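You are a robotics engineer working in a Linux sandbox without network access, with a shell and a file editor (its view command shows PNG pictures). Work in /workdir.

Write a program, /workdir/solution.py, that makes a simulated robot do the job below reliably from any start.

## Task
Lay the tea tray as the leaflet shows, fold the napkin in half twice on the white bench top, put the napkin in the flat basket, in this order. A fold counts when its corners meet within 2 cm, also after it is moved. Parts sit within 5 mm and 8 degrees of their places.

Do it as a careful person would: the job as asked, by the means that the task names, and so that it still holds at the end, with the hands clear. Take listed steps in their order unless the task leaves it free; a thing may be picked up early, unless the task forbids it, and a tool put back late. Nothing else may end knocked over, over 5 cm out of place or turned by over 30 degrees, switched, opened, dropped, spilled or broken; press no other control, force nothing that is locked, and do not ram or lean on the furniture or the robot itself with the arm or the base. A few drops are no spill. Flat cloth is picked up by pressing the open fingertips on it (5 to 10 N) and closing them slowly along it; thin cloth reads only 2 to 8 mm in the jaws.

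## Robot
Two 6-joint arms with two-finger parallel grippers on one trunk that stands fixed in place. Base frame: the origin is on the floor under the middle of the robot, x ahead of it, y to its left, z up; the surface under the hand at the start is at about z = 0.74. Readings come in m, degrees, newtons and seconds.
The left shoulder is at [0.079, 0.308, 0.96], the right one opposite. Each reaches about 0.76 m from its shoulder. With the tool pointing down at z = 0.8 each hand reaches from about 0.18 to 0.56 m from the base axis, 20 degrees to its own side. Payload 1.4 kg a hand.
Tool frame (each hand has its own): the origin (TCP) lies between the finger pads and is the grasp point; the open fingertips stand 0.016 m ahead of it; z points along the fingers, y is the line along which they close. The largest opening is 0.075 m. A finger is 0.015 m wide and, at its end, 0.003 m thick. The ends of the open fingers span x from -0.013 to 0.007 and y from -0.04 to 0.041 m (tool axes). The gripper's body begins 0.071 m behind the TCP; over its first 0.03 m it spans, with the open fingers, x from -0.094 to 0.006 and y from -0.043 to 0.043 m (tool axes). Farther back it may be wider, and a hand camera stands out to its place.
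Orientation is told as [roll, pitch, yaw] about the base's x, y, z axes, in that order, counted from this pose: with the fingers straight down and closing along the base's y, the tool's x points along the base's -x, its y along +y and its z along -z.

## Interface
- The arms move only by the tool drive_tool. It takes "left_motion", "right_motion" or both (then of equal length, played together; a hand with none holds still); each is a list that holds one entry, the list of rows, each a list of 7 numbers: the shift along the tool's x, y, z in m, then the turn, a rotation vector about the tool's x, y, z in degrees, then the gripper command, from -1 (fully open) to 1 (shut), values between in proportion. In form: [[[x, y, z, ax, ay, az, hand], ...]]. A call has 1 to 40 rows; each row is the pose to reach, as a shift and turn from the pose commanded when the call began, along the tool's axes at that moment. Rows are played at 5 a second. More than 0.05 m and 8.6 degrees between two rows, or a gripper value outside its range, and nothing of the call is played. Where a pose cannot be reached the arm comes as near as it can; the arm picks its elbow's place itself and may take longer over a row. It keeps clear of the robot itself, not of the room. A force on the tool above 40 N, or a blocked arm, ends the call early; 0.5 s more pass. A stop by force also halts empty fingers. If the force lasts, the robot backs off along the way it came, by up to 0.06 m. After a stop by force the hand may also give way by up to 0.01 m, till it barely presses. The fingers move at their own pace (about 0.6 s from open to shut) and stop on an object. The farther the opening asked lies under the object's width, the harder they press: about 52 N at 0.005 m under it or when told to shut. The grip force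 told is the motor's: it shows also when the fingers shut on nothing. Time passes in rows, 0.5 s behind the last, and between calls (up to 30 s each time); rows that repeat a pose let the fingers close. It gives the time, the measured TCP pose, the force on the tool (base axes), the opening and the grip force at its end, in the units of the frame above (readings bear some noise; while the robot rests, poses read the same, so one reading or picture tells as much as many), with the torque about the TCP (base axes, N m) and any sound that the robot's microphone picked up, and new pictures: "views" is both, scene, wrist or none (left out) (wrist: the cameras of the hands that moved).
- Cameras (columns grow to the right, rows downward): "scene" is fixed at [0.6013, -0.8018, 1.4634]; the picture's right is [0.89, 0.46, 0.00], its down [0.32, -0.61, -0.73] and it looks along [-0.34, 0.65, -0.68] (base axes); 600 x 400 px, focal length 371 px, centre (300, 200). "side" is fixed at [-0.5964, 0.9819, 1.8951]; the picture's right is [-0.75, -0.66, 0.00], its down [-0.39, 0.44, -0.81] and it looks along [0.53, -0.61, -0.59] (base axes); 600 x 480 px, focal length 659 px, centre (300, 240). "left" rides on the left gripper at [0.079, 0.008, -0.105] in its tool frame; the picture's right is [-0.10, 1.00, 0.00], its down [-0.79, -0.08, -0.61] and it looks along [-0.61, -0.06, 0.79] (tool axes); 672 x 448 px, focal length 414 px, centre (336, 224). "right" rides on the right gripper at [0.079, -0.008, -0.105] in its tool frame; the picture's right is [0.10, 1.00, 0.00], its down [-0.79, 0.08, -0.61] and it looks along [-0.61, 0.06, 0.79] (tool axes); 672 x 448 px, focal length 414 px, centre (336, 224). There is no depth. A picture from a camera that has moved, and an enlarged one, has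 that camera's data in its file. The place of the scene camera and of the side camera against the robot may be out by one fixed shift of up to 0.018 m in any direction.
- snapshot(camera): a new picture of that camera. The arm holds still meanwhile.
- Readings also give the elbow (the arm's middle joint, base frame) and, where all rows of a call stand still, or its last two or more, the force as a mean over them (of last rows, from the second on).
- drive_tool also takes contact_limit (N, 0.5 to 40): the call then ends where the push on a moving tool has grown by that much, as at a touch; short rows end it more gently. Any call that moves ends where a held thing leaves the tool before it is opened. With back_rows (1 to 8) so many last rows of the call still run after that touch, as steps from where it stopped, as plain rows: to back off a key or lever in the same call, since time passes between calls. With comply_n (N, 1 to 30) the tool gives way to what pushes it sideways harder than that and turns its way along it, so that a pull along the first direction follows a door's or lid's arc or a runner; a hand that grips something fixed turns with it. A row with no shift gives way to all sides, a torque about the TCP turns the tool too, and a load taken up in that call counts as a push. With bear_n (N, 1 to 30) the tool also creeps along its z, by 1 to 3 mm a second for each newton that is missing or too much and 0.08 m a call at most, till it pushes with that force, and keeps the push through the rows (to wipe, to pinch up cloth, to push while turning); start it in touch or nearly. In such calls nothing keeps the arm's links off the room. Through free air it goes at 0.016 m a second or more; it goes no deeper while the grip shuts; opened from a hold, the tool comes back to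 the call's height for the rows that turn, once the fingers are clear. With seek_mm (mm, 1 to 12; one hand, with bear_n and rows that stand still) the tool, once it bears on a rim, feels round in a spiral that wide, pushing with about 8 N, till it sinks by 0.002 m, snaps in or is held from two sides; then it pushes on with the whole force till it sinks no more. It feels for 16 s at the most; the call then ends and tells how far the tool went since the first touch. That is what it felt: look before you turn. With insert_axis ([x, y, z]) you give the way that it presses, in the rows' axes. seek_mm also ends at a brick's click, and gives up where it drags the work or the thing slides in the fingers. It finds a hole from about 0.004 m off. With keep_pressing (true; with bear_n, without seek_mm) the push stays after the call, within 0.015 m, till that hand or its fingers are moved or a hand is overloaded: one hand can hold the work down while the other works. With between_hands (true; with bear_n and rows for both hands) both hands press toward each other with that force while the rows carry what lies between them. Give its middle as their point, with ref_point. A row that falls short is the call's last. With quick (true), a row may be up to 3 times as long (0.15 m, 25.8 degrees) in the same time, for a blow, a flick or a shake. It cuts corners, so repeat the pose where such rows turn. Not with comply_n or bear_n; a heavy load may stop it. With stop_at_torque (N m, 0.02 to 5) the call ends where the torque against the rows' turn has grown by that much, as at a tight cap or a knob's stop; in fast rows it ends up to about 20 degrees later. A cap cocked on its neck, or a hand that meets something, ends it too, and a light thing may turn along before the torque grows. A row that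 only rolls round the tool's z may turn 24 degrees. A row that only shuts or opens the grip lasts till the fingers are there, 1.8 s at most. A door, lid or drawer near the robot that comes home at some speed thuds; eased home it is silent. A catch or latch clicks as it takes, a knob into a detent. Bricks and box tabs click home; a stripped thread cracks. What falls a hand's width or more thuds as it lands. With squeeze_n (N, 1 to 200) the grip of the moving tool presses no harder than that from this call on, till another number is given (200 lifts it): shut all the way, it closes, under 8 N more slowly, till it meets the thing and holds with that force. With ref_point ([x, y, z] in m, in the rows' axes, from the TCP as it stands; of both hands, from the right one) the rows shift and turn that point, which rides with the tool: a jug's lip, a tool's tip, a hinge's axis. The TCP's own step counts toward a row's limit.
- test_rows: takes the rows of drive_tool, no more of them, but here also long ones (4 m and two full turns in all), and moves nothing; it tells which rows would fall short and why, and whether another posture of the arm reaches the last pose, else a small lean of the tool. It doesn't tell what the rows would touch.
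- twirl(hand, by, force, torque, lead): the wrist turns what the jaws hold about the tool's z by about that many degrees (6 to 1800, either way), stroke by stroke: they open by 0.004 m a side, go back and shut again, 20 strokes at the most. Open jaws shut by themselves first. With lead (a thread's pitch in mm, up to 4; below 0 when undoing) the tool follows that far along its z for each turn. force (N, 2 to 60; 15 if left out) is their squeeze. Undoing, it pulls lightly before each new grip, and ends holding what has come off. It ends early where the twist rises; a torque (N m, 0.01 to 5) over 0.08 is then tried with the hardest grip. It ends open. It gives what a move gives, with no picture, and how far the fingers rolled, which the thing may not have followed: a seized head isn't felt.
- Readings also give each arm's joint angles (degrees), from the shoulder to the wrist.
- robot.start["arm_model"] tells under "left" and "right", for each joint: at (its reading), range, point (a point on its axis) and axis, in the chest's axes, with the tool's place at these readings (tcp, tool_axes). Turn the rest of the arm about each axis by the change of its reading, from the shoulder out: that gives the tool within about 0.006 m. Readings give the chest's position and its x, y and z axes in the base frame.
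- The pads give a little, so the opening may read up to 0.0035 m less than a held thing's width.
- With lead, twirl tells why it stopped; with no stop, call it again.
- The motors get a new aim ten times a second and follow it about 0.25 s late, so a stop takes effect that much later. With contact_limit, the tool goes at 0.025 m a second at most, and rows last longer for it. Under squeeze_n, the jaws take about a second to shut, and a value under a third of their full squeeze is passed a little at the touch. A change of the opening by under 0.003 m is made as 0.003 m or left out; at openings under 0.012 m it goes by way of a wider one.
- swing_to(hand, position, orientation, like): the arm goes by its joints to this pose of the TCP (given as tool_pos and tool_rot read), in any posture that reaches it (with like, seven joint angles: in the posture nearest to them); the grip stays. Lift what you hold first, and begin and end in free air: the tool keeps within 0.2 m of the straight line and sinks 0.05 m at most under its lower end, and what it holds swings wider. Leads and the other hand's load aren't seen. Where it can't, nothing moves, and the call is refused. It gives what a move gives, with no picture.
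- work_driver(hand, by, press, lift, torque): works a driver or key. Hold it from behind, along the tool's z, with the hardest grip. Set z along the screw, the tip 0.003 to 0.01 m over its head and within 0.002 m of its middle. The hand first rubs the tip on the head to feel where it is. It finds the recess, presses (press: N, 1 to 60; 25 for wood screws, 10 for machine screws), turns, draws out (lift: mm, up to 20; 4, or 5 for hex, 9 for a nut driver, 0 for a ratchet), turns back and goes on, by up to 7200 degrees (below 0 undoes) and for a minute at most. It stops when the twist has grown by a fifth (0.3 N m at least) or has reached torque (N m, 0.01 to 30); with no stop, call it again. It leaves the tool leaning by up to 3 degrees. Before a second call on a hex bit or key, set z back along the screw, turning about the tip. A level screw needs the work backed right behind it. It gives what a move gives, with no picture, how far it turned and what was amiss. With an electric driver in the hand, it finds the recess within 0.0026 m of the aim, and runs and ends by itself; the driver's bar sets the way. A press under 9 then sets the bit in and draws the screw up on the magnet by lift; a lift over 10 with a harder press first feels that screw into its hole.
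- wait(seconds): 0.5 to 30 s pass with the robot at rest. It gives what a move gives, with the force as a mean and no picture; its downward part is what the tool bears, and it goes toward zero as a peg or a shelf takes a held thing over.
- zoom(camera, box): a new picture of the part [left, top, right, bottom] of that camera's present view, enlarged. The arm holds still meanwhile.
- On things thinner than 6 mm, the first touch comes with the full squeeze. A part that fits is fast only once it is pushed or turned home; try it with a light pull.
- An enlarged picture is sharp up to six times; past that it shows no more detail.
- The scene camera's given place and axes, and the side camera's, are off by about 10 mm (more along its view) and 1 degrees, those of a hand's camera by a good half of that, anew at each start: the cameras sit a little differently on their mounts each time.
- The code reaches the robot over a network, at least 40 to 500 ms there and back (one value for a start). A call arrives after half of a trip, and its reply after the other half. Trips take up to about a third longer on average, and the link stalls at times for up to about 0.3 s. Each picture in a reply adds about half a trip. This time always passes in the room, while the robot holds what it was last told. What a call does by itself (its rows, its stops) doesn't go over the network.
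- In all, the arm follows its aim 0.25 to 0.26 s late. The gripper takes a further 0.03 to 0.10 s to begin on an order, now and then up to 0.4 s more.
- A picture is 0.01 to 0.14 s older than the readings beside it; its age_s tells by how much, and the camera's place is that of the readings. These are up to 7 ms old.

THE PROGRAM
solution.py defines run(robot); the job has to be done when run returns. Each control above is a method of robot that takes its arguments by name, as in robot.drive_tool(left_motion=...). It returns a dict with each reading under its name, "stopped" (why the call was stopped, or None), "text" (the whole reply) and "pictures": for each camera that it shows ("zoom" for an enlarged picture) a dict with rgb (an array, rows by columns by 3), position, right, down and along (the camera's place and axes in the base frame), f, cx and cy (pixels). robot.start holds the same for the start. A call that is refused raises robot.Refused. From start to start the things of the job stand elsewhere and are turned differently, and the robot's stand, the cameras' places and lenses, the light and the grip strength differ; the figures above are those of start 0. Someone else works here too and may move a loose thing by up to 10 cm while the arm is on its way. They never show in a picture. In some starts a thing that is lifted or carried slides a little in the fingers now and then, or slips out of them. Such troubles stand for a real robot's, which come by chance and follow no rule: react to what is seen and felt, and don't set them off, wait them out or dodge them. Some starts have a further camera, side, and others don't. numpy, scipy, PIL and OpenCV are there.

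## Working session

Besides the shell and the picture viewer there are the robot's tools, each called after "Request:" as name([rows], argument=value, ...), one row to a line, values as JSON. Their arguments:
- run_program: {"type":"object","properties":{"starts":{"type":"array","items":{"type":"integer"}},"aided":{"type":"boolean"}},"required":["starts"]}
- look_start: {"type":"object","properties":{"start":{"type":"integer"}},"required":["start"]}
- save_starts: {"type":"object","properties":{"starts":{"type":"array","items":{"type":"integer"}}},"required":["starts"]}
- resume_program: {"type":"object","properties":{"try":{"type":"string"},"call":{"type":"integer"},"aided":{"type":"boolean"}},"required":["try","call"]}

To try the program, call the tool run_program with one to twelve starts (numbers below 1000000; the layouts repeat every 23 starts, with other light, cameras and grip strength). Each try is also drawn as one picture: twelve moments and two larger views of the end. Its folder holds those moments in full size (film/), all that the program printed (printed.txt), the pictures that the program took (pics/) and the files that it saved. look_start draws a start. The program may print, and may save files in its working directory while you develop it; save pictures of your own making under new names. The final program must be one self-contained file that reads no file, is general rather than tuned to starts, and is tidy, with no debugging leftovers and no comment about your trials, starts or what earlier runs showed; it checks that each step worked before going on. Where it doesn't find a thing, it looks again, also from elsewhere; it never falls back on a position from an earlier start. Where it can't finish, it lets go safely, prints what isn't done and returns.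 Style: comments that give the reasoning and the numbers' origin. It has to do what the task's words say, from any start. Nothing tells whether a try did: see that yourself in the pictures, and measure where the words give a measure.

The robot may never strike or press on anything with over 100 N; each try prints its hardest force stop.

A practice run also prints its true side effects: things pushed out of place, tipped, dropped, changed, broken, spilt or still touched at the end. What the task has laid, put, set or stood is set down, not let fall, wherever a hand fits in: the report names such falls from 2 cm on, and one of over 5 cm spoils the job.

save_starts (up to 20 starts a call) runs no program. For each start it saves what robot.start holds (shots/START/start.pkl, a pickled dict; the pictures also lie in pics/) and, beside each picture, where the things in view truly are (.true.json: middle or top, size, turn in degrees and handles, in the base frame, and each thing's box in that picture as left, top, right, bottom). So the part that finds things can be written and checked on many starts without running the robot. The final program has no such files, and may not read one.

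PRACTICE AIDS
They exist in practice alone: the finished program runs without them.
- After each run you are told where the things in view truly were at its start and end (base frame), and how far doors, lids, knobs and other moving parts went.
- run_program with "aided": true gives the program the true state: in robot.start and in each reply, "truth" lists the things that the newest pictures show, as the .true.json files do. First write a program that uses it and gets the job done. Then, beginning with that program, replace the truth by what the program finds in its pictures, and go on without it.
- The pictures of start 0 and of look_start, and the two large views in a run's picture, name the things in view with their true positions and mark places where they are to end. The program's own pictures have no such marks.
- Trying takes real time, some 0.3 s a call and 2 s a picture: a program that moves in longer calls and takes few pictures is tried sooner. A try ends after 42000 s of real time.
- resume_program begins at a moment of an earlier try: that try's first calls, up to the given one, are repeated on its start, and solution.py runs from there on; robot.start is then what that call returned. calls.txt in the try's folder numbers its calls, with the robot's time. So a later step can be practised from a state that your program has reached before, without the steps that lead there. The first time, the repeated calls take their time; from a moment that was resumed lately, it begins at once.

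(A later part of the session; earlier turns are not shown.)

```bash
cd /workdir; ls; wc -l src/*.py; cat mk.sh; cat src/85_folds.py
```

```text
build.sh
cal1.py
cal2.py
cal3.py
cal4.py
caldata.pkl
caldata2.pkl
chk.py
crop.py
dev_util.py
dr.sh
dry.py
e1.py
e2.py
e3.py
exp
fake.py
fing.pkl
fing.py
fr.py
lay.py
leaf.pkl
lib.py
mk.sh
old
pics
rp.py
runs
seq.py
sh.py
shapes.pkl
shots
show.py
shp.py
shpfit.py
shut.py
solution.py
src
start0
stops.py
sub.py
sv.py
t1.py
t10.py
t100.py
t101.py
t102.py
t103.py
t104.py
t105.py
t106.py
t107.py
t108.py
t109.py
t11.py
t110.py
t111.py
t112.py
t113.py
t114.py
t115.py
t116.py
t117.py
t118.py
t119.py
t12.py
t120.py
t121.py
t122.py
t123.py
t124.py
t125.py
t126.py
t127.py
t128.py
t129.py
t13.py
t130.py
t131.py
t132.py
t133.py
t134.py
t135.py
t14.py
t15.py
t16.py
t17.py
t18.py
t19.py
t2.py
t20.py
t21.py
t22.py
t23.py
t24.py
t25.py
t26.py
t27.py
t28.py
t29.py
t3.py
t30.py
t31.py
t32.py
t33.py
t34.py
t35.py
t36.py
t4.py
t40.py
t41.py
t42.py
t43.py
t44.py
t45.py
t46.py
t47.py
t48.py
t49.py
t5.py
t50.py
t51.py
t52.py
t53.py
t54.py
t55.py
t56.py
t57.py
t58.py
t59.py
t6.py
t60.py
t61.py
t62.py
t63.py
t64.py
t65.py
t66.py
t67.py
t68.py
t69.py
t7.py
t70.py
t71.py
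t72.py
t73.py
t74.py
t75.py
t76.py
t77.py
t8.py
t80.py
t81.py
t82.py
t83.py
t84.py
t85.py
t86.py
t9.py
t90.py
t91.py
t92.py
t93.py
t94.py
t95.py
t96.py
t97.py
t98.py
t99.py
tr.sh
v
vw.py
    78 src/10_geometry.py
   162 src/20_arm.py
   113 src/25_body.py
   133 src/30_view.py
   244 src/35_calibrate.py
    98 src/40_shapes.py
   227 src/45_parts.py
    40 src/47_leaflet.py
   220 src/50_room.py
   171 src/60_survey.py
   481 src/70_tray.py
   172 src/80_napkin.py
   277 src/82_pinch.py
   410 src/85_folds.py
    47 src/90_run.py
  2873 total
#!/bin/sh
cd /workdir; cat src/*.py exp/devlog.py exp/cals.py exp/nap.py "$@" > solution.py
# ---------------------------------------------------------------- folding the napkin
#
# The napkin is 304 mm square and limp. A flap that is turned over springs back and drags its layers apart,
# so both folds are draped: the cloth is lifted till it hangs and is then laid down in the wanted shape.
# The tables give fingertip places in mm in a Sheet, and way, lean, tilt and spin in degrees.

def crowding(room, us, vs, sheet):
    """What it costs that a rectangle of the bench is near other things; as a last resort the cloth may brush a rim."""
    points = sheet.at(*np.moveaxis(grid_over(*np.transpose([us, vs]), 10).reshape(-1, 2, 1), 1, 0))
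    gaps = [(abs(thing.local(points)[:, :2]) - half).max(axis=1) for thing, half in ((room.tray, TRAY_HALF), (room.basket, BASKET_HALF))]
    gaps += [np.linalg.norm((points - part.place)[:, :2], axis=1) - part.kind.shape.radius for part in room.parts]
    gap = np.min(gaps + [room.leaflet.distance(points)])
    return strain(max(gap, 0.008), 0.035, 0.008) + 1000 * max(0, 0.008 - gap) if gap > -0.01 else np.inf


def best_sheet(ys, price, planners):
    """The sheet that is cheapest with its price and its plans, each made by planner(sheet, limit).

    Every second place and turn is tried first, and then those round the best, or all if none will do.
    """
    xs, ways = np.arange(0.26, 0.43, 0.02), rad(np.arange(0, 41, 8))
    best, best_index, least = None, None, np.inf
    for index in sorted(map(np.array, product(*(range(len(values)) for values in (xs, ys, ways)))), key=lambda index: (index % 2 == 0).any()):
        if best and (index % 2 == 0).any() and abs(index - best_index).max() > 1:
            continue
        sheet = min((Sheet(np.array([xs[index[0]], ys[index[1]] + nudge, BENCH]), ways[index[2]]) for nudge in (0, -0.007, 0.007)), key=price)
        cost = price(sheet)
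        for planner in planners:
            cost += planner(sheet, least - cost).cost if cost < least else 0
        if cost < least:
            best, best_index, least = sheet, index, cost
    if not best:
        raise Trouble('there is no room on the bench to fold the napkin in')
    trace('SHEET', best.origin, round(np.degrees(best.way)), round(least, 1))
    return best


# First fold: both hands pinch the centre line, so that the halves hang down equally, and draw it toward the
# robot till the napkin lies behind it as a strip. Rows: v from the strip's crease, z, lean.
# The hems, 140 mm below the pinch, first graze the bench and so come to trail; a slack lay would tuck them under.
FIRST_LAY = [(223, 175, 12), (223, 145, 12), (213, 127, 12), (148, 120, 12), (108, 95, 15), (73, 60, 35), (40, 28, 38), (18, 6, 38)]
# With 55 mm between the fingertips the ridge is high enough to be held.
RIDGE_GAP = 0.055


def first_stations(arm, line, half, strip, tilt, spin):
    def station(sheet, u, v, z, lean, leans, *more):
        return Station(sheet.pinch(arm, u - arm.sign * half, v, z, 0, lean, -tilt * np.sign(spin), spin), ((), leans, (), ()), *more)
    in_air = (12, -12, 22, -24)
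    return ([station(line, 0, 0, 0, -0.3, (), RIDGE_GAP, lambda pinch: raised([pinch], 0.05)), station(line, 0, 0, 175, 0, in_air)]
            + [station(strip, 152, v, z, lean, in_air if z > 90 else (-12,)) for v, z, lean in FIRST_LAY[:-1]]
            + [station(strip, 152, *FIRST_LAY[-1], (-12,), 0.016, lambda pinch: [pinch.backed(0.05)])])


def plan_first_fold(planner, line, half, strip, limit=np.inf):
    """Each hand keeps one tilt throughout, since a change would twist the crease; it has its camera outside if it can.

    Tilted fingers press with a corner and may gather too much cloth, so a tilt is dear.
    """
    hands, extra = [], 0.0
    for arm in planner.gauges:
        best, least, price = None, limit - extra, 0.0
        for tilt, side in sorted(product((0, 8, 16, 24, 32), (1, -1)), key=lambda style: style[0] - 10 * style[1]):
            stations, cost = first_stations(arm, line, half, strip, tilt, 90 * side * arm.sign), tilt * (tilt + 24) / 32 + 1 - side
            total = cost + planner.arrange([[station] for station in stations], least - cost).cost
            if total < least:
                best, least, price = stations, total, cost
        if not best:
            return NO_PLAN
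        hands, extra = hands + [best], extra + price
    plan = planner.arrange(list(zip(*hands)), limit - extra)
    return plan._replace(cost=plan.cost + extra)


def strip_spot(planner, line, half):
    """Where the strip is best laid: in easy reach for this fold and, unless sliding it comes cheaper, for the next."""
    def pick_or_slide(strip, limit):
        # The cloth may come to lie 15 mm nearer to the trunk than it was meant to.
        return Plan(min(plan_pick(planner, strip.moved(0, -15), min(limit, DEAREST_PICK)).cost, SLIDE_PRICE), None)
    return best_sheet(line.origin[1] + np.arange(-0.06, 0.22, 0.02), partial(crowding, planner.room, (0, 305), (0, 235)),
                      [pick_or_slide, partial(plan_first_fold, planner, line, half)])


def first_fold(room, attempt):
    """Fold the flat napkin to a strip with its crease toward the robot."""
    cloth, square, planner = room.cloth, room.cloth.squared(0.0), Planner(room)
    left, right = cloth.middle_of_side(-square.u), cloth.middle_of_side(square.u)
    # The pinches sit 22 and 28 mm inside the side hems, and a new attempt tries 4 mm farther in; much more, and the ends flare.
    line, half = Sheet((left + right) / 2, heading(right - left) + np.pi / 2).moved(-3, 0), apart(left, right) * 500 - 25 - 4 * attempt
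    probe('flat', line, half)
    strip = strip_spot(planner, line, half)
    stages = plan_first_fold(planner, line, half, strip).stages
    for arm in room.body.arms:
        room.park(arm)
    pinch_shut(room, stages[0], RIDGE_GAP, lean_on(room, stages[0], RIDGE_GAP, 11))
    probe('pinched', line)
    move(room, [raised(stages[0], 0.012)], 0.004)
    move(room, stages[1:4], 0.014)
    move(room, stages[3:4], rows=6)
    check_cloth(stages[3])
    room.napkin = strip.moved(152, 74)
    move(room, stages[4:-1])
    move(room, stages[-1:], 0.008)
    probe('laid', strip)
    let_go(room, stages[-1])


# Second fold, taking up: the right hand grips the crease at the strip's left end and lifts it, turning so
# that the end of the strip stands on edge like a fin. The left hand can then grip the fin's free corner,
# both its layers, by their faces.
CREASE_GAP, FIN_GAP = 0.04, 0.064
FIN_LIFT = [(28, 20, 45, 10, 35, -8, -65), (50, 43, 80, 25, 45, -5, -35), (68, 58, 96, 45, 45, 0, 0)]
# Where the fin's free corner hangs, and where the corner is to be in the left hand (tool axes, from the fingertips).
FIN_CORNER, BITE = (6, 157, 32), np.array([-0.031, 0.0, -0.012])
# Each hand's row while the strip hangs from both: v, z over the table's, way, lean, tilt, spin; and its leeway.
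HANGING = {'left': ((122, 0, -90, 25, 0, -100), ((), (-10, 10, 20, 30), (12, 24), (-15,))),
           'right': ((18, -8, 5, 55, 0, 0), ((15, -15), (-10, 10), (), ()))}
HANG_HEIGHT = 305
# These grips are delicate and leave the arms little leeway; where they cost too much, the strip is slid elsewhere first.
DEAREST_PICK, SLIDE_PRICE = 9, 16


def hanging(room, sheet, u, z, twist=0):
    """Stations that hold the strip's end level. `twist` turns the right hand toward the way that the strip is drawn."""
    stations = []
    for arm in room.body.arms:
        (v, higher, way, lean, tilt, spin), leeway = HANGING[arm.side]
        stations.append(Station(sheet.pinch(arm, u, v, z + higher, way, lean, tilt, spin + twist * (arm.sign < 0)), leeway))
    return stations


def fin_company(pinch):
    """The two pinches from which the left hand looks at the corner, and the one from which it goes in."""
    return [pinch.backed(0.085).shifted(side * pinch.axes[:, 1]) for side in (-0.03, 0.03)] + [pinch.backed(0.04)]


def plan_pick(planner, strip, limit=np.inf):
    left, right = planner.gauges
    crease = Station(strip.pinch(right, 19, 14, 1, 0, 20, -10, -90), ((10, -10, -20), (8, -6), (), ()),
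                     CREASE_GAP, partial(crease_company, CREASE_GAP))
    lifts = [Station(strip.pinch(right, *row), ((-15,), (10,), (), ())) for row in FIN_LIFT]
    corner = strip.pinch(left, *FIN_CORNER, -90, 35, 0, -130)
    grip = Station(corner.shifted(-corner.axes @ BITE), ((20,), (10, -10), (), ()), FIN_GAP, fin_company)
    rise = [Station(strip.pinch(left, 37, 128, 72, -90, 30, 0, -120), ((), (10, 20), (12, 24), ())),
            Station(strip.pinch(right, 45, 25, 110, 25, 50, 0, 0), ((-15,), (-10,), (), ()))]
    return planner.arrange([[crease], [lifts[0]], [lifts[1]], [grip, lifts[2]], rise, hanging(planner.room, strip, 40, 200),
                            hanging(planner.room, strip, 20, HANG_HEIGHT)], limit)


def plan_slide(planner, strip, goal, limit=np.inf):
    """Both shut hands lean on the strip's centre line, pointing away from their shoulders, and go with it."""
    def station(sheet, arm, u):
        way = np.degrees(arm.bearing(strip.at(u, 74))[0] - strip.way)
        return Station(sheet.pinch(arm, u, 74, 0, way, 15, 0, 0), ((20, -20, 40, -40), (-10, 10, 20), (), ()),
                       company=lambda pinch: raised([pinch], 0.05))
    return planner.arrange([[station(sheet, arm, u) for arm, u in zip(planner.gauges, (55, 245))]
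                            for sheet in (strip, strip.halfway(goal), goal)], limit)


def slide_strip(room, strip):
    """Slide the strip to where its end is easy to take. Pressed by two fingertips, both layers go along."""
    planner = Planner(room)

    def price(goal):
        return 20 * apart(goal.origin, strip.origin) + sum(crowding(room, (0, 305), (0, 150), sheet) for sheet in (goal, strip.halfway(goal)))
    # It may end a centimetre short of its goal, or beyond it.
    picks = [lambda goal, limit, by=by: plan_pick(planner, goal.moved(by, by), limit) for by in (-7, 7)]
    goal = best_sheet(room.basket.place[1] + np.arange(0.22, 0.46, 0.02), price, picks + [partial(plan_slide, planner, strip)])
    stages = plan_slide(planner, strip, goal).stages
    for arm in room.body.arms:
        room.park(arm)
    pushes = lean_on(room, stages[0], 0.0, 7)
    room.napkin = goal.moved(152, 74)
    move(room, stages[1:] + stages[-1:], 0.008, pushes=pushes)
    probe('slid', goal)
    unpress(room, stages[-1], pushes)
    move(room, [raised(stages[-1], 0.05)], 0.008)
    room.park(room.body.left)


def handy_strip(room):
    """The frame of the strip, once it lies where its end can be taken."""
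    strip = room.cloth.near_left(room.napkin.way)
    if not plan_pick(Planner(room), strip, DEAREST_PICK).stages:
        probe('slide', strip)
        slide_strip(room, strip)
        find_napkin(room, FOLDED_EDGE)
    return room.cloth.near_left(room.napkin.way)


def take_corner(room, strip, grip, fin):
    """Grip the fin's free corner with the left hand, which first looks at it from two sides."""
    views, looks = [], fin_company(grip)[:2]
    hover(room, looks[0], FIN_GAP)
    for look in looks:
        move(room, [[look]])
        room.body.settle([grip.arm], 0.002, 1)
        views.append(room.body.look(grip.arm))
    expected = strip.at(*FIN_CORNER)
    corner = raised_corner(room, views, expected, expected - fin.tips)
    corner = probe('corner', strip, corner, 2)
    if np.linalg.norm(corner - expected) > 0.045:
        raise Trouble('the end of the strip has not come up')
    grip = grip.shifted(corner - grip.tips - grip.axes @ BITE)
    if room.gauge(grip.arm, alone=True, touching=True)(grip.reached(grip.arm.goal), FIN_GAP) < -0.004:
        raise Trouble('there is no room for the left hand at the corner')
    move(room, [[grip.backed(0.04)], [grip]], 0.008)
    room.body.settle([grip.arm], 0.0015, 2)
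    change_jaws(room, [grip], 0.012)
    shut(room, [grip])
    try:
        check_cloth([grip], 0.0014)
    except Trouble:
        change_jaws(room, [grip], FIN_GAP)
        move(room, [[grip.backed(0.085)]], 0.008)
        raise


def take_end(room, strip, attempt):
    """Take the strip by its left end with both hands and lift it till it hangs free."""
    left, right = room.body.arms
    stages = plan_pick(Planner(room), strip).stages
    if not stages:
        raise Trouble('the hands do not reach the end of the strip')
    room.park(left)
    take_crease(room, deeper(stages[0][0], attempt), CREASE_GAP, run_up=attempt % 2)
    grip, fin = stages[3]
    move(room, stages[1:3] + [[fin]])
    room.body.settle([right], 0.002, 2)
    probe('fin', strip)
    try:
        take_corner(room, strip, grip, fin)
    except Trouble:
        # The end goes back the way it came, so that the strip lies flat for another attempt.
        room.park(left)
        move(room, [stages[2], stages[1], raised(stages[0], 0.006)], 0.008)
        let_go(room, [right.pinch])
        raise
    move(room, stages[4:], 0.014)
    check_cloth(stages[-1])
    probe('hang', strip)


# Second fold, laying: rows (u, z, twist) in a Sheet that has the strip's free end at u = 0. The end grazes the
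# bench, is dragged till its layers lie straight, and half of the strip is paid out behind it.
SECOND_LAY = [(-90, HANG_HEIGHT, 0), (-80, 280, 12), (-52, 260, 24), (20, 242, 36), (78, 222, 40), (118, 198, 40), (135, 165, 36),
              (146, 144, 32)]
# Then the held end goes back over the laid half, the jaws turning to lie flat: the left hand's row, the right one's.
FOLD_BACK = [((114, 122, 130, -86, 32, 0, -97), (114, 17, 127, 0, 55, 0, 0)),
             ((72, 122, 92, -82, 42, 0, -94), (76, 17, 93, 0, 52, 0, -38)),
             ((40, 122, 51, -77, 50, 0, -91), (45, 17, 56, 0, 48, 0, -68)),
             ((19, 122, 20, -75, 55, 0, -90), (24, 17, 28, 0, 45, 0, -85))]
BACK_LEEWAY = ((15, -15), (10, -10), (12, 24), ()), ((15,), (-10, -20), (), (20,))
LOWER_CORNER = (0, 138)


def plan_lay(planner, spot, limit=np.inf):
    stages = [hanging(planner.room, spot, *row) for row in SECOND_LAY]
    stages += [[Station(spot.pinch(arm, *row), leeway) for arm, row, leeway in zip(planner.gauges, rows, BACK_LEEWAY)]
               for rows in FOLD_BACK]
    stages[-1][0] = stages[-1][0]._replace(gap=0.016, company=lambda pinch: [pinch.shifted(-0.012 * UP), pinch.backed(0.05)])
    stages[-1][1] = stages[-1][1]._replace(gap=0.02, company=lambda pinch: [pinch.shifted(-0.035 * spot.v)])
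    return planner.arrange(stages, limit)


def lay_spot(room):
    """Where the second fold is best made: in easy reach, and so that the packet can be drawn into the basket."""
    planner = Planner(room)
    return best_sheet(room.basket.place[1] + np.arange(0.22, 0.46, 0.02),
                      lambda sheet: crowding(room, (-70, 185), (-15, 170), sheet) + detour(room, sheet),
                      [partial(plan_stow, planner), partial(plan_lay, planner)])


def second_fold(room, attempt):
    """Fold the strip to a packet that has its crease on the right, toward the basket."""
    left, right = room.body.arms
    was_moved(room, room.basket)
    strip, spot = handy_strip(room), lay_spot(room)
    probe('strip', strip)
    stages = plan_lay(Planner(room), spot).stages
    take_end(room, strip, attempt)
    room.napkin = spot.moved(76, 64)
    move(room, stages[:1], 0.012)
    move(room, stages[:1], rows=5)
    probe('over', spot)
    move(room, stages[1:6])
    probe('drawn', spot)
    move(room, stages[6:-4])
    probe('apex', spot)
    # Halfway back the left hand's camera sees the lower corner, and the rest of the way is aimed at that.
    move(room, stages[-4:-2], 0.01)
    lower = expected = spot.at(*LOWER_CORNER)
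    for _ in range(3):
        lower, sure = flat_corner(room, room.body.look(left), lower, spot.v - spot.u)
        if sure:
            break
        move(room, [[pinch.shifted(lower - expected) for pinch in stages[-3]]], 0.008)
    # The corner that shows is that of the longer of two layers; the aim is halfway between theirs.
    lower = lower + 0.0035 * spot.u
    lower = probe('lower', spot, lower, 0)
    # The upper corner creeps outward once it is let go.
    lower = lower + 0.004 * spot.u - 0.006 * spot.v
    move(room, [[pinch.shifted(lower - expected) for pinch in stage] for stage in stages[-3:] + stages[-1:]], 0.008)
    probe('down', spot)
    change_jaws(room, [right.pinch.opened(0.016)], 0.02)
    move(room, [[right.pinch.shifted(0.006 * UP - 0.035 * spot.v)]], 0.008)
    last = left.pinch._replace(tips=at_height(lower - left.pinch.axes @ BITE, BENCH + 0.009))
    move(room, [[last]] * 2, 0.006)
    probe('low', spot)
    let_go(room, [last])
    move(room, [raised([left.pinch], 0.03)])


# ---------------------------------------------------------------- into the basket
#
# Hung from one pinch the packet would fall open. So it is drawn along the bench by its crease, which keeps
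# the layers trailing in line, and over the basket's rim.

# The grip is near the closed corner, where it drags no layer over another: mm in from the crease and from the near side.
BITE_DEPTH, BITE_ALONG, PIN_GAP = 16, 40, 0.07
# Held off its middle, the packet trails square to the basket when it is drawn this many degrees aslant.
SLANT = 26
# Rows (u, v, z, lean) in the lane. The crease's drooping ends must clear the rim, and the hand keeps
# advancing as it comes down, so that the layers stay taut.
INTO_BASKET = [(0, 205, 62, 40), (0, 144, 66, 40), (0, 64, 54, 35), (0, 18, 42, 30), (0, 4, 26, 24), (0, 0, 11, 20)]


def basket_sheet(room):
    """The frame in the basket's middle whose v leads out over its left side."""
    return Sheet(room.basket.place, np.pi / 2 + wrapped(4 * room.basket.yaw) / 4)


def lane(room):
    """The frame where the pinch is to end for the packet to lie in the basket's middle; v leads back along its way."""
    square = basket_sheet(room)
    return Sheet(square.at(BITE_ALONG - 83, BITE_DEPTH - 83), square.way - rad(SLANT))


def detour(room, packet):
    """What it costs that the packet has too short a run to swing into the lane."""
    aside, run, _ = lane(room).local(packet.at(152 - BITE_DEPTH, BITE_ALONG))
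    return max(0, abs(aside) - 0.6 * (run - INTO_BASKET[0][1])) / 20


def scoop_company(grip):
    """The wide open hand with its lower fingertip just under the crease, beside it, and above that."""
    under, beside = (grip.opened(FULL_GAP).shifted(-back * flat(grip.way)) for back in (0.01, 0.036))
    return [under, beside, beside.shifted(0.04 * UP)]


def plan_stow(planner, packet, limit=np.inf, crease=152):
    (left, right), way_in, leeway = planner.gauges, lane(planner.room), ((), (-10, 10), (10, 20, -10, -20), ())
    pin = Station(packet.pinch(left, 40, 72, 0, -90, 30, 0, 0), ((15, -15, 30, -30), (-10, 10), (), ()), PIN_GAP,
                  lambda pinch: raised([pinch], 0.04))
    grip = packet.pinch(right, crease - BITE_DEPTH, BITE_ALONG, 1, 90, 35, 0, 90)
    stages = [[pin, Station(grip, ((), (), (10, -10, -20), ()), FULL_GAP, scoop_company)],
              [Station(grip.shifted(0.008 * packet.u + 0.021 * UP), leeway)]]
    stages += [[Station(way_in.pinch(right, u, v, z, SLANT, lean, 0, 90), leeway)] for u, v, z, lean in INTO_BASKET]
    return planner.arrange(stages, limit)


def take_packet(room, pin, grip):
    """Slide the right hand's lower finger under the crease and shut it, while the left hand holds the layers in place."""
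    left, right = room.body.arms
    under, beside, above = scoop_company(grip)
    room.park(right)
    hover(room, pin.shifted(0.04 * UP), PIN_GAP)
    hover(room, above, FULL_GAP)
    check_unmoved(room, right)
    touch_bench(room, beside, beside.tips[2] - grip.tips[2])
    move(room, [raised([beside], 0.005), raised([under], 0.002)], 0.005)
    room.body.settle([right], 0.001, 2)
    move(room, [raised([pin], 0.016), [pin]], 0.005)
    pushes = press(room, [pin], 7)
    for attempt in range(3):
        bite = deeper(grip, attempt)
        if attempt:
            change_jaws(room, raised(scoop_company(bite)[:1], 0.002), FULL_GAP)
        change_jaws(room, [bite.opened(0.012)], 0.012)
        shut(room, [bite])
        # Under 2.3 mm the jaws hold only the outer layer, which they would draw off the inner one.
        if right.gap > 0.0023:
            break
    unpress(room, [pin], pushes)
    move(room, [raised([pin], 0.04)], 0.008)
    room.park(left)
    check_cloth([grip])


def stow(room, attempt):
    """Draw the packet into the basket."""
    was_moved(room, room.basket)
    packet = room.cloth.near_left(room.napkin.way)
    crease = packet.local(room.cloth.hem(packet.at(100, BITE_ALONG), packet.u))[0]
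    probe('packet', packet, crease)
    stages = plan_stow(Planner(room), packet, crease=crease).stages
    if not stages:
        raise Trouble('the hands do not reach the folded napkin')
    pin, grip = stages[0]
    take_packet(room, pin, deeper(grip, attempt))
    probe('gripped', packet)
    move(room, stages[1:2], 0.008)
    move(room, stages[2:3], 0.01)
    check_cloth(stages[2])
    room.napkin = Sheet(room.basket.place, basket_sheet(room).way - np.pi / 2)
    probe('entry', basket_sheet(room))
    move(room, stages[3:-1])
    move(room, stages[-1:], 0.008)
    probe('in', basket_sheet(room))
    let_go(room, stages[-1], 0.04)
```

```bash
cd /workdir; cat src/82_pinch.py; cat src/90_run.py
```

```text
# ---------------------------------------------------------------- hands at the cloth

class Pinch(namedtuple('Pinch', 'arm tips way lean tilt spin')):
    """A hand at the cloth, known by the middle of its fingertips.

    From straight down the fingers lean toward the compass direction `way` and tilt to the left of it.
    With a spin of 90 degrees about themselves, either way round, they close along `way`.
    """

    @property
    def axes(self):
        return about_z(self.way) @ turn([0, -self.lean, 0]) @ turn([self.tilt, 0, 0]) @ FINGERS_DOWN @ about_z(self.spin)

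    def shifted(self, by):
        return self._replace(tips=self.tips + by)

    def backed(self, by):
        return self.shifted(-by * self.axes[:, 2])

    def opened(self, gap):
        """Where the hand is once it has opened this far with its lower finger staying put."""
        across_jaws = self.axes[:, 1]
        return self.shifted(gap / 2 * np.sign(across_jaws[2]) * across_jaws)

    def toward(self, other, share):
        return Pinch(self.arm, *(a + share * (b - a) for a, b in zip(self[1:], other[1:])))

    def posture(self, seed=None):
        return self.arm.solve(self.tips - FINGERTIP * self.axes[:, 2], self.axes, seed)

    def reached(self, seed):
        """The posture, with the fingers leaning outward by as much as a bent elbow demands."""
        level = flat(self.arm.bearing(self.tips)[0] - np.pi / 2)
        for lean in rad(np.arange(0, 25, 2)):
            axes = turn(lean * level) @ self.axes
            q = self.arm.solve(self.tips - FINGERTIP * axes[:, 2], axes, seed)
            if q is not None and self.arm.elbow(q) > TIGHT_ELBOW:
                return q
        q = self.posture(seed)
        if q is None:
            raise Trouble(f'the {self.arm.side} arm does not reach that far')
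        return q


# A pinch that the cloth calls for; the changes of its way, lean, tilt and spin (degrees) that the cloth
# puts up with; the opening; and a function that gives the other pinches that go with it.
Station = namedtuple('Station', 'pinch leeway gap company', defaults=(((), (), (), ()), 0.0, lambda pinch: []))
Plan = namedtuple('Plan', 'cost stages')
NO_PLAN = Plan(np.inf, None)
TIGHT_ELBOW = rad(31)


def strain(value, easy, limit):
    """A cost that grows from 0, where a value is easy, to 3 at its limit, and has no end beyond that."""
    share = (value - easy) / (limit - easy)
    return np.inf if share > 1 else 3 * max(0.0, share) ** 2


class Planner:
    """Picks, within the stations' leeway, pinches that the arms reach with ease and that keep them clear."""

    def __init__(self, room):
        self.room = room
        # Near the tea set, each arm is some 5 mm unsure of where the other has put things.
        self.gauges = {arm: room.gauge(arm, alone=True, touching=True, margin=0.006) for arm in room.body.arms}

    def fit(self, station, change):
        """The station's pinch with a change, what it costs the arm, and the balls that fill the arm."""
        pinch = Pinch(*station.pinch[:2], *(np.array(station.pinch[2:]) + rad(change)))
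        cost, balls = 0.0, []
        for one in [pinch] + station.company(pinch):
            q = one.posture()
            elbow = 0.0 if q is None else one.arm.elbow(q)
            if elbow < TIGHT_ELBOW:
                return pinch, np.inf, None
            play = np.minimum(q - one.arm.low, one.arm.high - q).min()
            cost = max(cost, strain(elbow, EASY_ELBOW + 0.1, TIGHT_ELBOW) + strain(play, rad(12), rad(1))
                       + strain(self.gauges[one.arm](q, station.gap), 0.02, 0.002))
            balls.append(arm_balls(one.arm, q, station.gap))
        return pinch, cost, [np.concatenate(column) for column in zip(*balls)]

    def choose(self, stage, changes_before, limit):
        """The cheapest pinches for one stage: (cost, pinches, their changes). Ten degrees of change cost 1."""
        offers = [[((abs(change).sum() + abs(change - before).sum() / 2) / 10, change, cache(partial(self.fit, station, change)))
                   for change in np.array(list(product(*((0, *more) for more in station.leeway))))]
                  for station, before in zip(stage, changes_before)]
        best = limit, None, None
        for offer in sorted(product(*offers), key=lambda offer: sum(cost for cost, _, _ in offer)):
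            costs, changes, fits = zip(*offer)
            if sum(costs) >= best[0]:
                break
            pinches, strains, balls = zip(*(fit() for fit in fits))
            cost = sum(costs) + sum(strains)
            if cost < best[0] and len(balls) == 2:
                (one, radii), (other, other_radii) = balls
                cost += strain((cdist(one, other) - radii[:, None] - other_radii).min(), 0.018, 0.004)
            if cost < best[0]:
                best = cost, list(pinches), changes
        return best

    def arrange(self, stages, limit=np.inf):
        """A plan, cheaper than `limit`, for stages that each hold a station for one hand or for both."""
        total, chosen, changes = 0.0, [], {}
        for stage in stages:
            arms = [station.pinch.arm for station in stage]
            cost, pinches, new = self.choose(stage, [changes.get(arm, 0) for arm in arms], limit - total)
            if not pinches:
                return NO_PLAN
            total, chosen = total + cost, chosen + [pinches]
            changes.update(zip(arms, new))
        return Plan(total, chosen)


def move(room, stages, step=0.012, rows=None, **options):
    """Move the hands together through stages, each a pinch for every hand, by `step` a row or in so many rows a stage."""
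    tracks = {pinch.arm: [pinch.arm.goal] for pinch in stages[0]}
    for before, after in zip([[arm.pinch for arm in tracks]] + stages, stages):
        count = rows or 1 + int(max(max(np.linalg.norm(b.tips - a.tips) / step, np.linalg.norm(turn_of(b.axes @ a.axes.T)) / rad(6))
                                    for a, b in zip(before, after)))
        for (a, b), row in product(zip(before, after), range(count)):
            tracks[a.arm].append(a.toward(b, (row + 1) / count).reached(tracks[a.arm][-1]))
    if not room.body.play({arm: track[1:] for arm, track in tracks.items()}, cloth=True, **options):
        raise Trouble('a hand was stopped at the napkin')
    for pinch in stages[-1]:
        pinch.arm.pinch = pinch


def raised(pinches, by):
    return [pinch.shifted(by * UP) for pinch in pinches]


def hover(room, pinch, gap):
    """Take the open hand to a pinch by a clear way."""
    goal = pinch.posture()
    if goal is None or not room.go(pinch.arm, goal, gap):
        raise Trouble(f'no clear way for the {pinch.arm.side} hand to the napkin')
    pinch.arm.pinch = pinch


def feel_bench(arm, height):
    """The middle of the fingertips is known to be this far above the bench: take the arm's error in height out."""
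    arm.shift = arm.shift - (arm.tips()[2] - BENCH - height) * UP


def change_jaws(room, pinches, gap):
    """Go to these pinches while the opening changes in step, by 8 mm a row."""
    count = 2 + int(abs(gap - pinches[0].arm.jaws) / 0.008)
    move(room, [pinches], rows=count, gaps={pinch.arm: np.linspace(pinch.arm.jaws, gap, count + 1)[1:] for pinch in pinches})


def shut(room, pinches, pushes=None):
    """Shut the jaws slowly, which a low squeeze does, and then hard."""
    for _ in range(4):
        move(room, [pinches], rows=1, gaps={pinch.arm: 0.0 for pinch in pinches}, pushes=pushes, squeeze_n=30)
        trace('slow', *[round(pinch.arm.gap * 1e3, 1) for pinch in pinches])
        if all(pinch.arm.gap < 0.006 for pinch in pinches):
            break
    move(room, [pinches], rows=3, pushes=pushes, squeeze_n=200)


def check_cloth(pinches, least=0.0007):
    """The jaws read 1.1 mm on one ply and 1.6 to 2.2 mm on two."""
    for pinch in pinches:
        if pinch.arm.gap < least:
            raise Trouble(f'the {pinch.arm.side} hand has not got hold of the napkin')


def let_go(room, pinches, gap=0.016):
    """Open just enough, and draw the fingers out along themselves."""
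    wide = [pinch.opened(gap) for pinch in pinches]
    change_jaws(room, wide, gap)
    move(room, [[pinch.backed(0.05) for pinch in wide]], 0.008)


def feel_cloth(pinches):
    """The fingertips rest on the cloth, a millimetre above these pinches."""
    for pinch in pinches:
        feel_bench(pinch.arm, pinch.tips[2] - BENCH + 0.001)


def press(room, pinches, force):
    """Press the fingertips on the cloth till the force reads right; gives the pushes for that."""
    pushes = {pinch.arm: 0.0 for pinch in pinches}
    for _ in range(4):
        more = {arm: np.clip(push + force - arm.force[2], 0, 20) for arm, push in pushes.items()}
        feel_cloth(pinches)
        for pinch in pinches:
            pinch.arm.goal, pinch.arm.pinch = pinch.posture(pinch.arm.goal), pinch
        move(room, [pinches], rows=5, pushes={arm: np.interp(range(1, 6), [0, 3], [pushes[arm], more[arm]]) for arm in more})
        pushes = more
        if all(abs(arm.force[2] - force) < 1.5 for arm in pushes):
            break
    feel_cloth(pinches)
    return pushes


def unpress(room, pinches, pushes):
    move(room, [pinches], rows=3, pushes={arm: np.linspace(push, 0, 4)[1:] for arm, push in pushes.items()})


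def lean_on(room, pinches, gap, force):
    """Bring the open hands straight down on the cloth and press; gives the pushes."""
    for pinch in raised(pinches, 0.05):
        hover(room, pinch, gap)
    check_unmoved(room, room.body.right)
    move(room, [raised(pinches, 0.025)])
    room.body.settle([pinch.arm for pinch in pinches], 0.001, 3)
    move(room, [raised(pinches, -0.004)], 0.004)
    return press(room, pinches, force)


def pinch_shut(room, pinches, gap, pushes, least=0.0007):
    """Shut the jaws, which press on the cloth, and take the pressure off."""
    shut(room, pinches, pushes)
    try:
        check_cloth(pinches, least)
    except Trouble:
        # Opening under pressure smooths a ridge out again.
        move(room, [pinches], rows=6, gaps={arm: np.linspace(0.01, gap, 6) for arm in pushes}, pushes=pushes)
        raise
    finally:
        unpress(room, pinches, pushes)
    feel_cloth(pinches)


def astride(pinch, gap):
    """The open hand that shuts to this pinch with its lower fingertip keeping its height."""
    return pinch.shifted(gap / 2 * abs(pinch.axes[2, 1]) * UP)


def crease_company(gap, pinch):
    beside = astride(pinch, gap).shifted(-0.02 * flat(pinch.way))
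    return [astride(pinch, gap), beside, beside.shifted(0.04 * UP)]


def touch_bench(room, pinch, height):
    """Learn the bench's level with the lower fingertip, which lies this far below the middle of the two."""
    move(room, [raised([pinch], 0.008)])
    room.body.settle([pinch.arm], 0.001, 3)
    move(room, [raised([pinch], -0.007)] * 2, 0.004)
    feel_bench(pinch.arm, height)


def take_crease(room, pinch, gap, run_up):
    """Grip a crease without pressing on it, which would shift the layers: the lower finger skims the bench.

    With `run_up` the hand advances as it shuts, so that the upper finger comes nearly straight down
    and does not drag the top layer of a crease that stands high.
    """
    over, beside, above = crease_company(gap, pinch)
    hover(room, above, gap)
    check_unmoved(room, pinch.arm)
    touch_bench(room, beside, over.tips[2] - pinch.tips[2])
    way_in = [raised([beside], 0.005), raised([beside], 0.002)] if run_up else [*(raised([one], 0.022) for one in (beside, over)), [over]]
    move(room, way_in, 0.008)
    room.body.settle([pinch.arm], 0.001, 3)
    change_jaws(room, [pinch], 0.012)
    shut(room, [pinch])
    check_cloth([pinch])


def deeper(pinch, attempt):
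    """Each new attempt at a crease bites 3 mm deeper."""
    return pinch.shifted(0.003 * attempt * flat(pinch.way))


def set_cloth_down(room):
    """After trouble: lower the shut hands together till one is 35 mm over the bench, clear of any rim, and open them."""
    arms = [arm for arm in room.body.arms if arm.jaws == 0 and not arm.load]
    for arm in arms:
        room.body.renew_aim(arm)
    drop = min((arm.tips()[2] - BENCH - 0.035 for arm in arms), default=0.0)
    tracks = {arm: straight(arm, arm.goal, arm.pose(arm.goal)[0] - drop * UP, arm.pose(arm.goal)[1]) for arm in arms}
    if drop > 0 and all(tracks.values()):
        room.body.play(tracks, cloth=True, contact_limit=20)
    if arms:
        room.body.play({arm: [arm.goal] * 3 for arm in arms}, {arm: 0.03 for arm in arms})


# ---------------------------------------------------------------- the job

def work_napkin(room, step, folds, worked):
    """Do a step that starts from so many folds, again if need be, till the napkin's outline shows that it worked."""
    for attempt in range(4):
        if room.cloth.folds != folds:
            raise Trouble('the napkin does not lie in the shape that this step needs')
        try:
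            step(room, attempt)
        except Trouble as trouble:
            print(f'Trying again: {trouble}.')
            set_cloth_down(room)
            back_off(room)
        find_napkin(room, FOLDED_EDGE)
        if worked(room.cloth):
            return
    raise Trouble('four attempts did not do it')


def fold_napkin(room):
    find_napkin(room, BENCH + 0.001)
    work_napkin(room, first_fold, 0, lambda cloth: cloth.folds == 1)
    work_napkin(room, second_fold, 1, lambda cloth: cloth.folds == 2)


def put_napkin_away(room):
    # An edge may lean on the basket's wall.
    work_napkin(room, stow, 2, lambda cloth: cloth.folds == 2 and abs(room.basket.local(cloth.outline)[:, :2]).max() < BASKET_HALF + 0.01)


def run(robot):
    room = Room(Body(robot))
    steps = [(survey, 'finding the things'), (lay_tray, 'laying the tea tray'), (fold_napkin, 'folding the napkin twice'),
             (put_napkin_away, 'putting the napkin in the basket')]
    try:
        while steps:
            steps[0][0](room)
            del steps[0]
    except Exception as trouble:
        print(f'Giving up: {trouble}.')
    finally:
        print('Not done: ' + ', '.join(name for _, name in steps) + '.' if steps else 'All done.')
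        for leave in (set_cloth_down, back_off, *(partial(Room.park, arm=arm) for arm in room.body.arms)):
            with suppress(Exception):
                leave(room)
```

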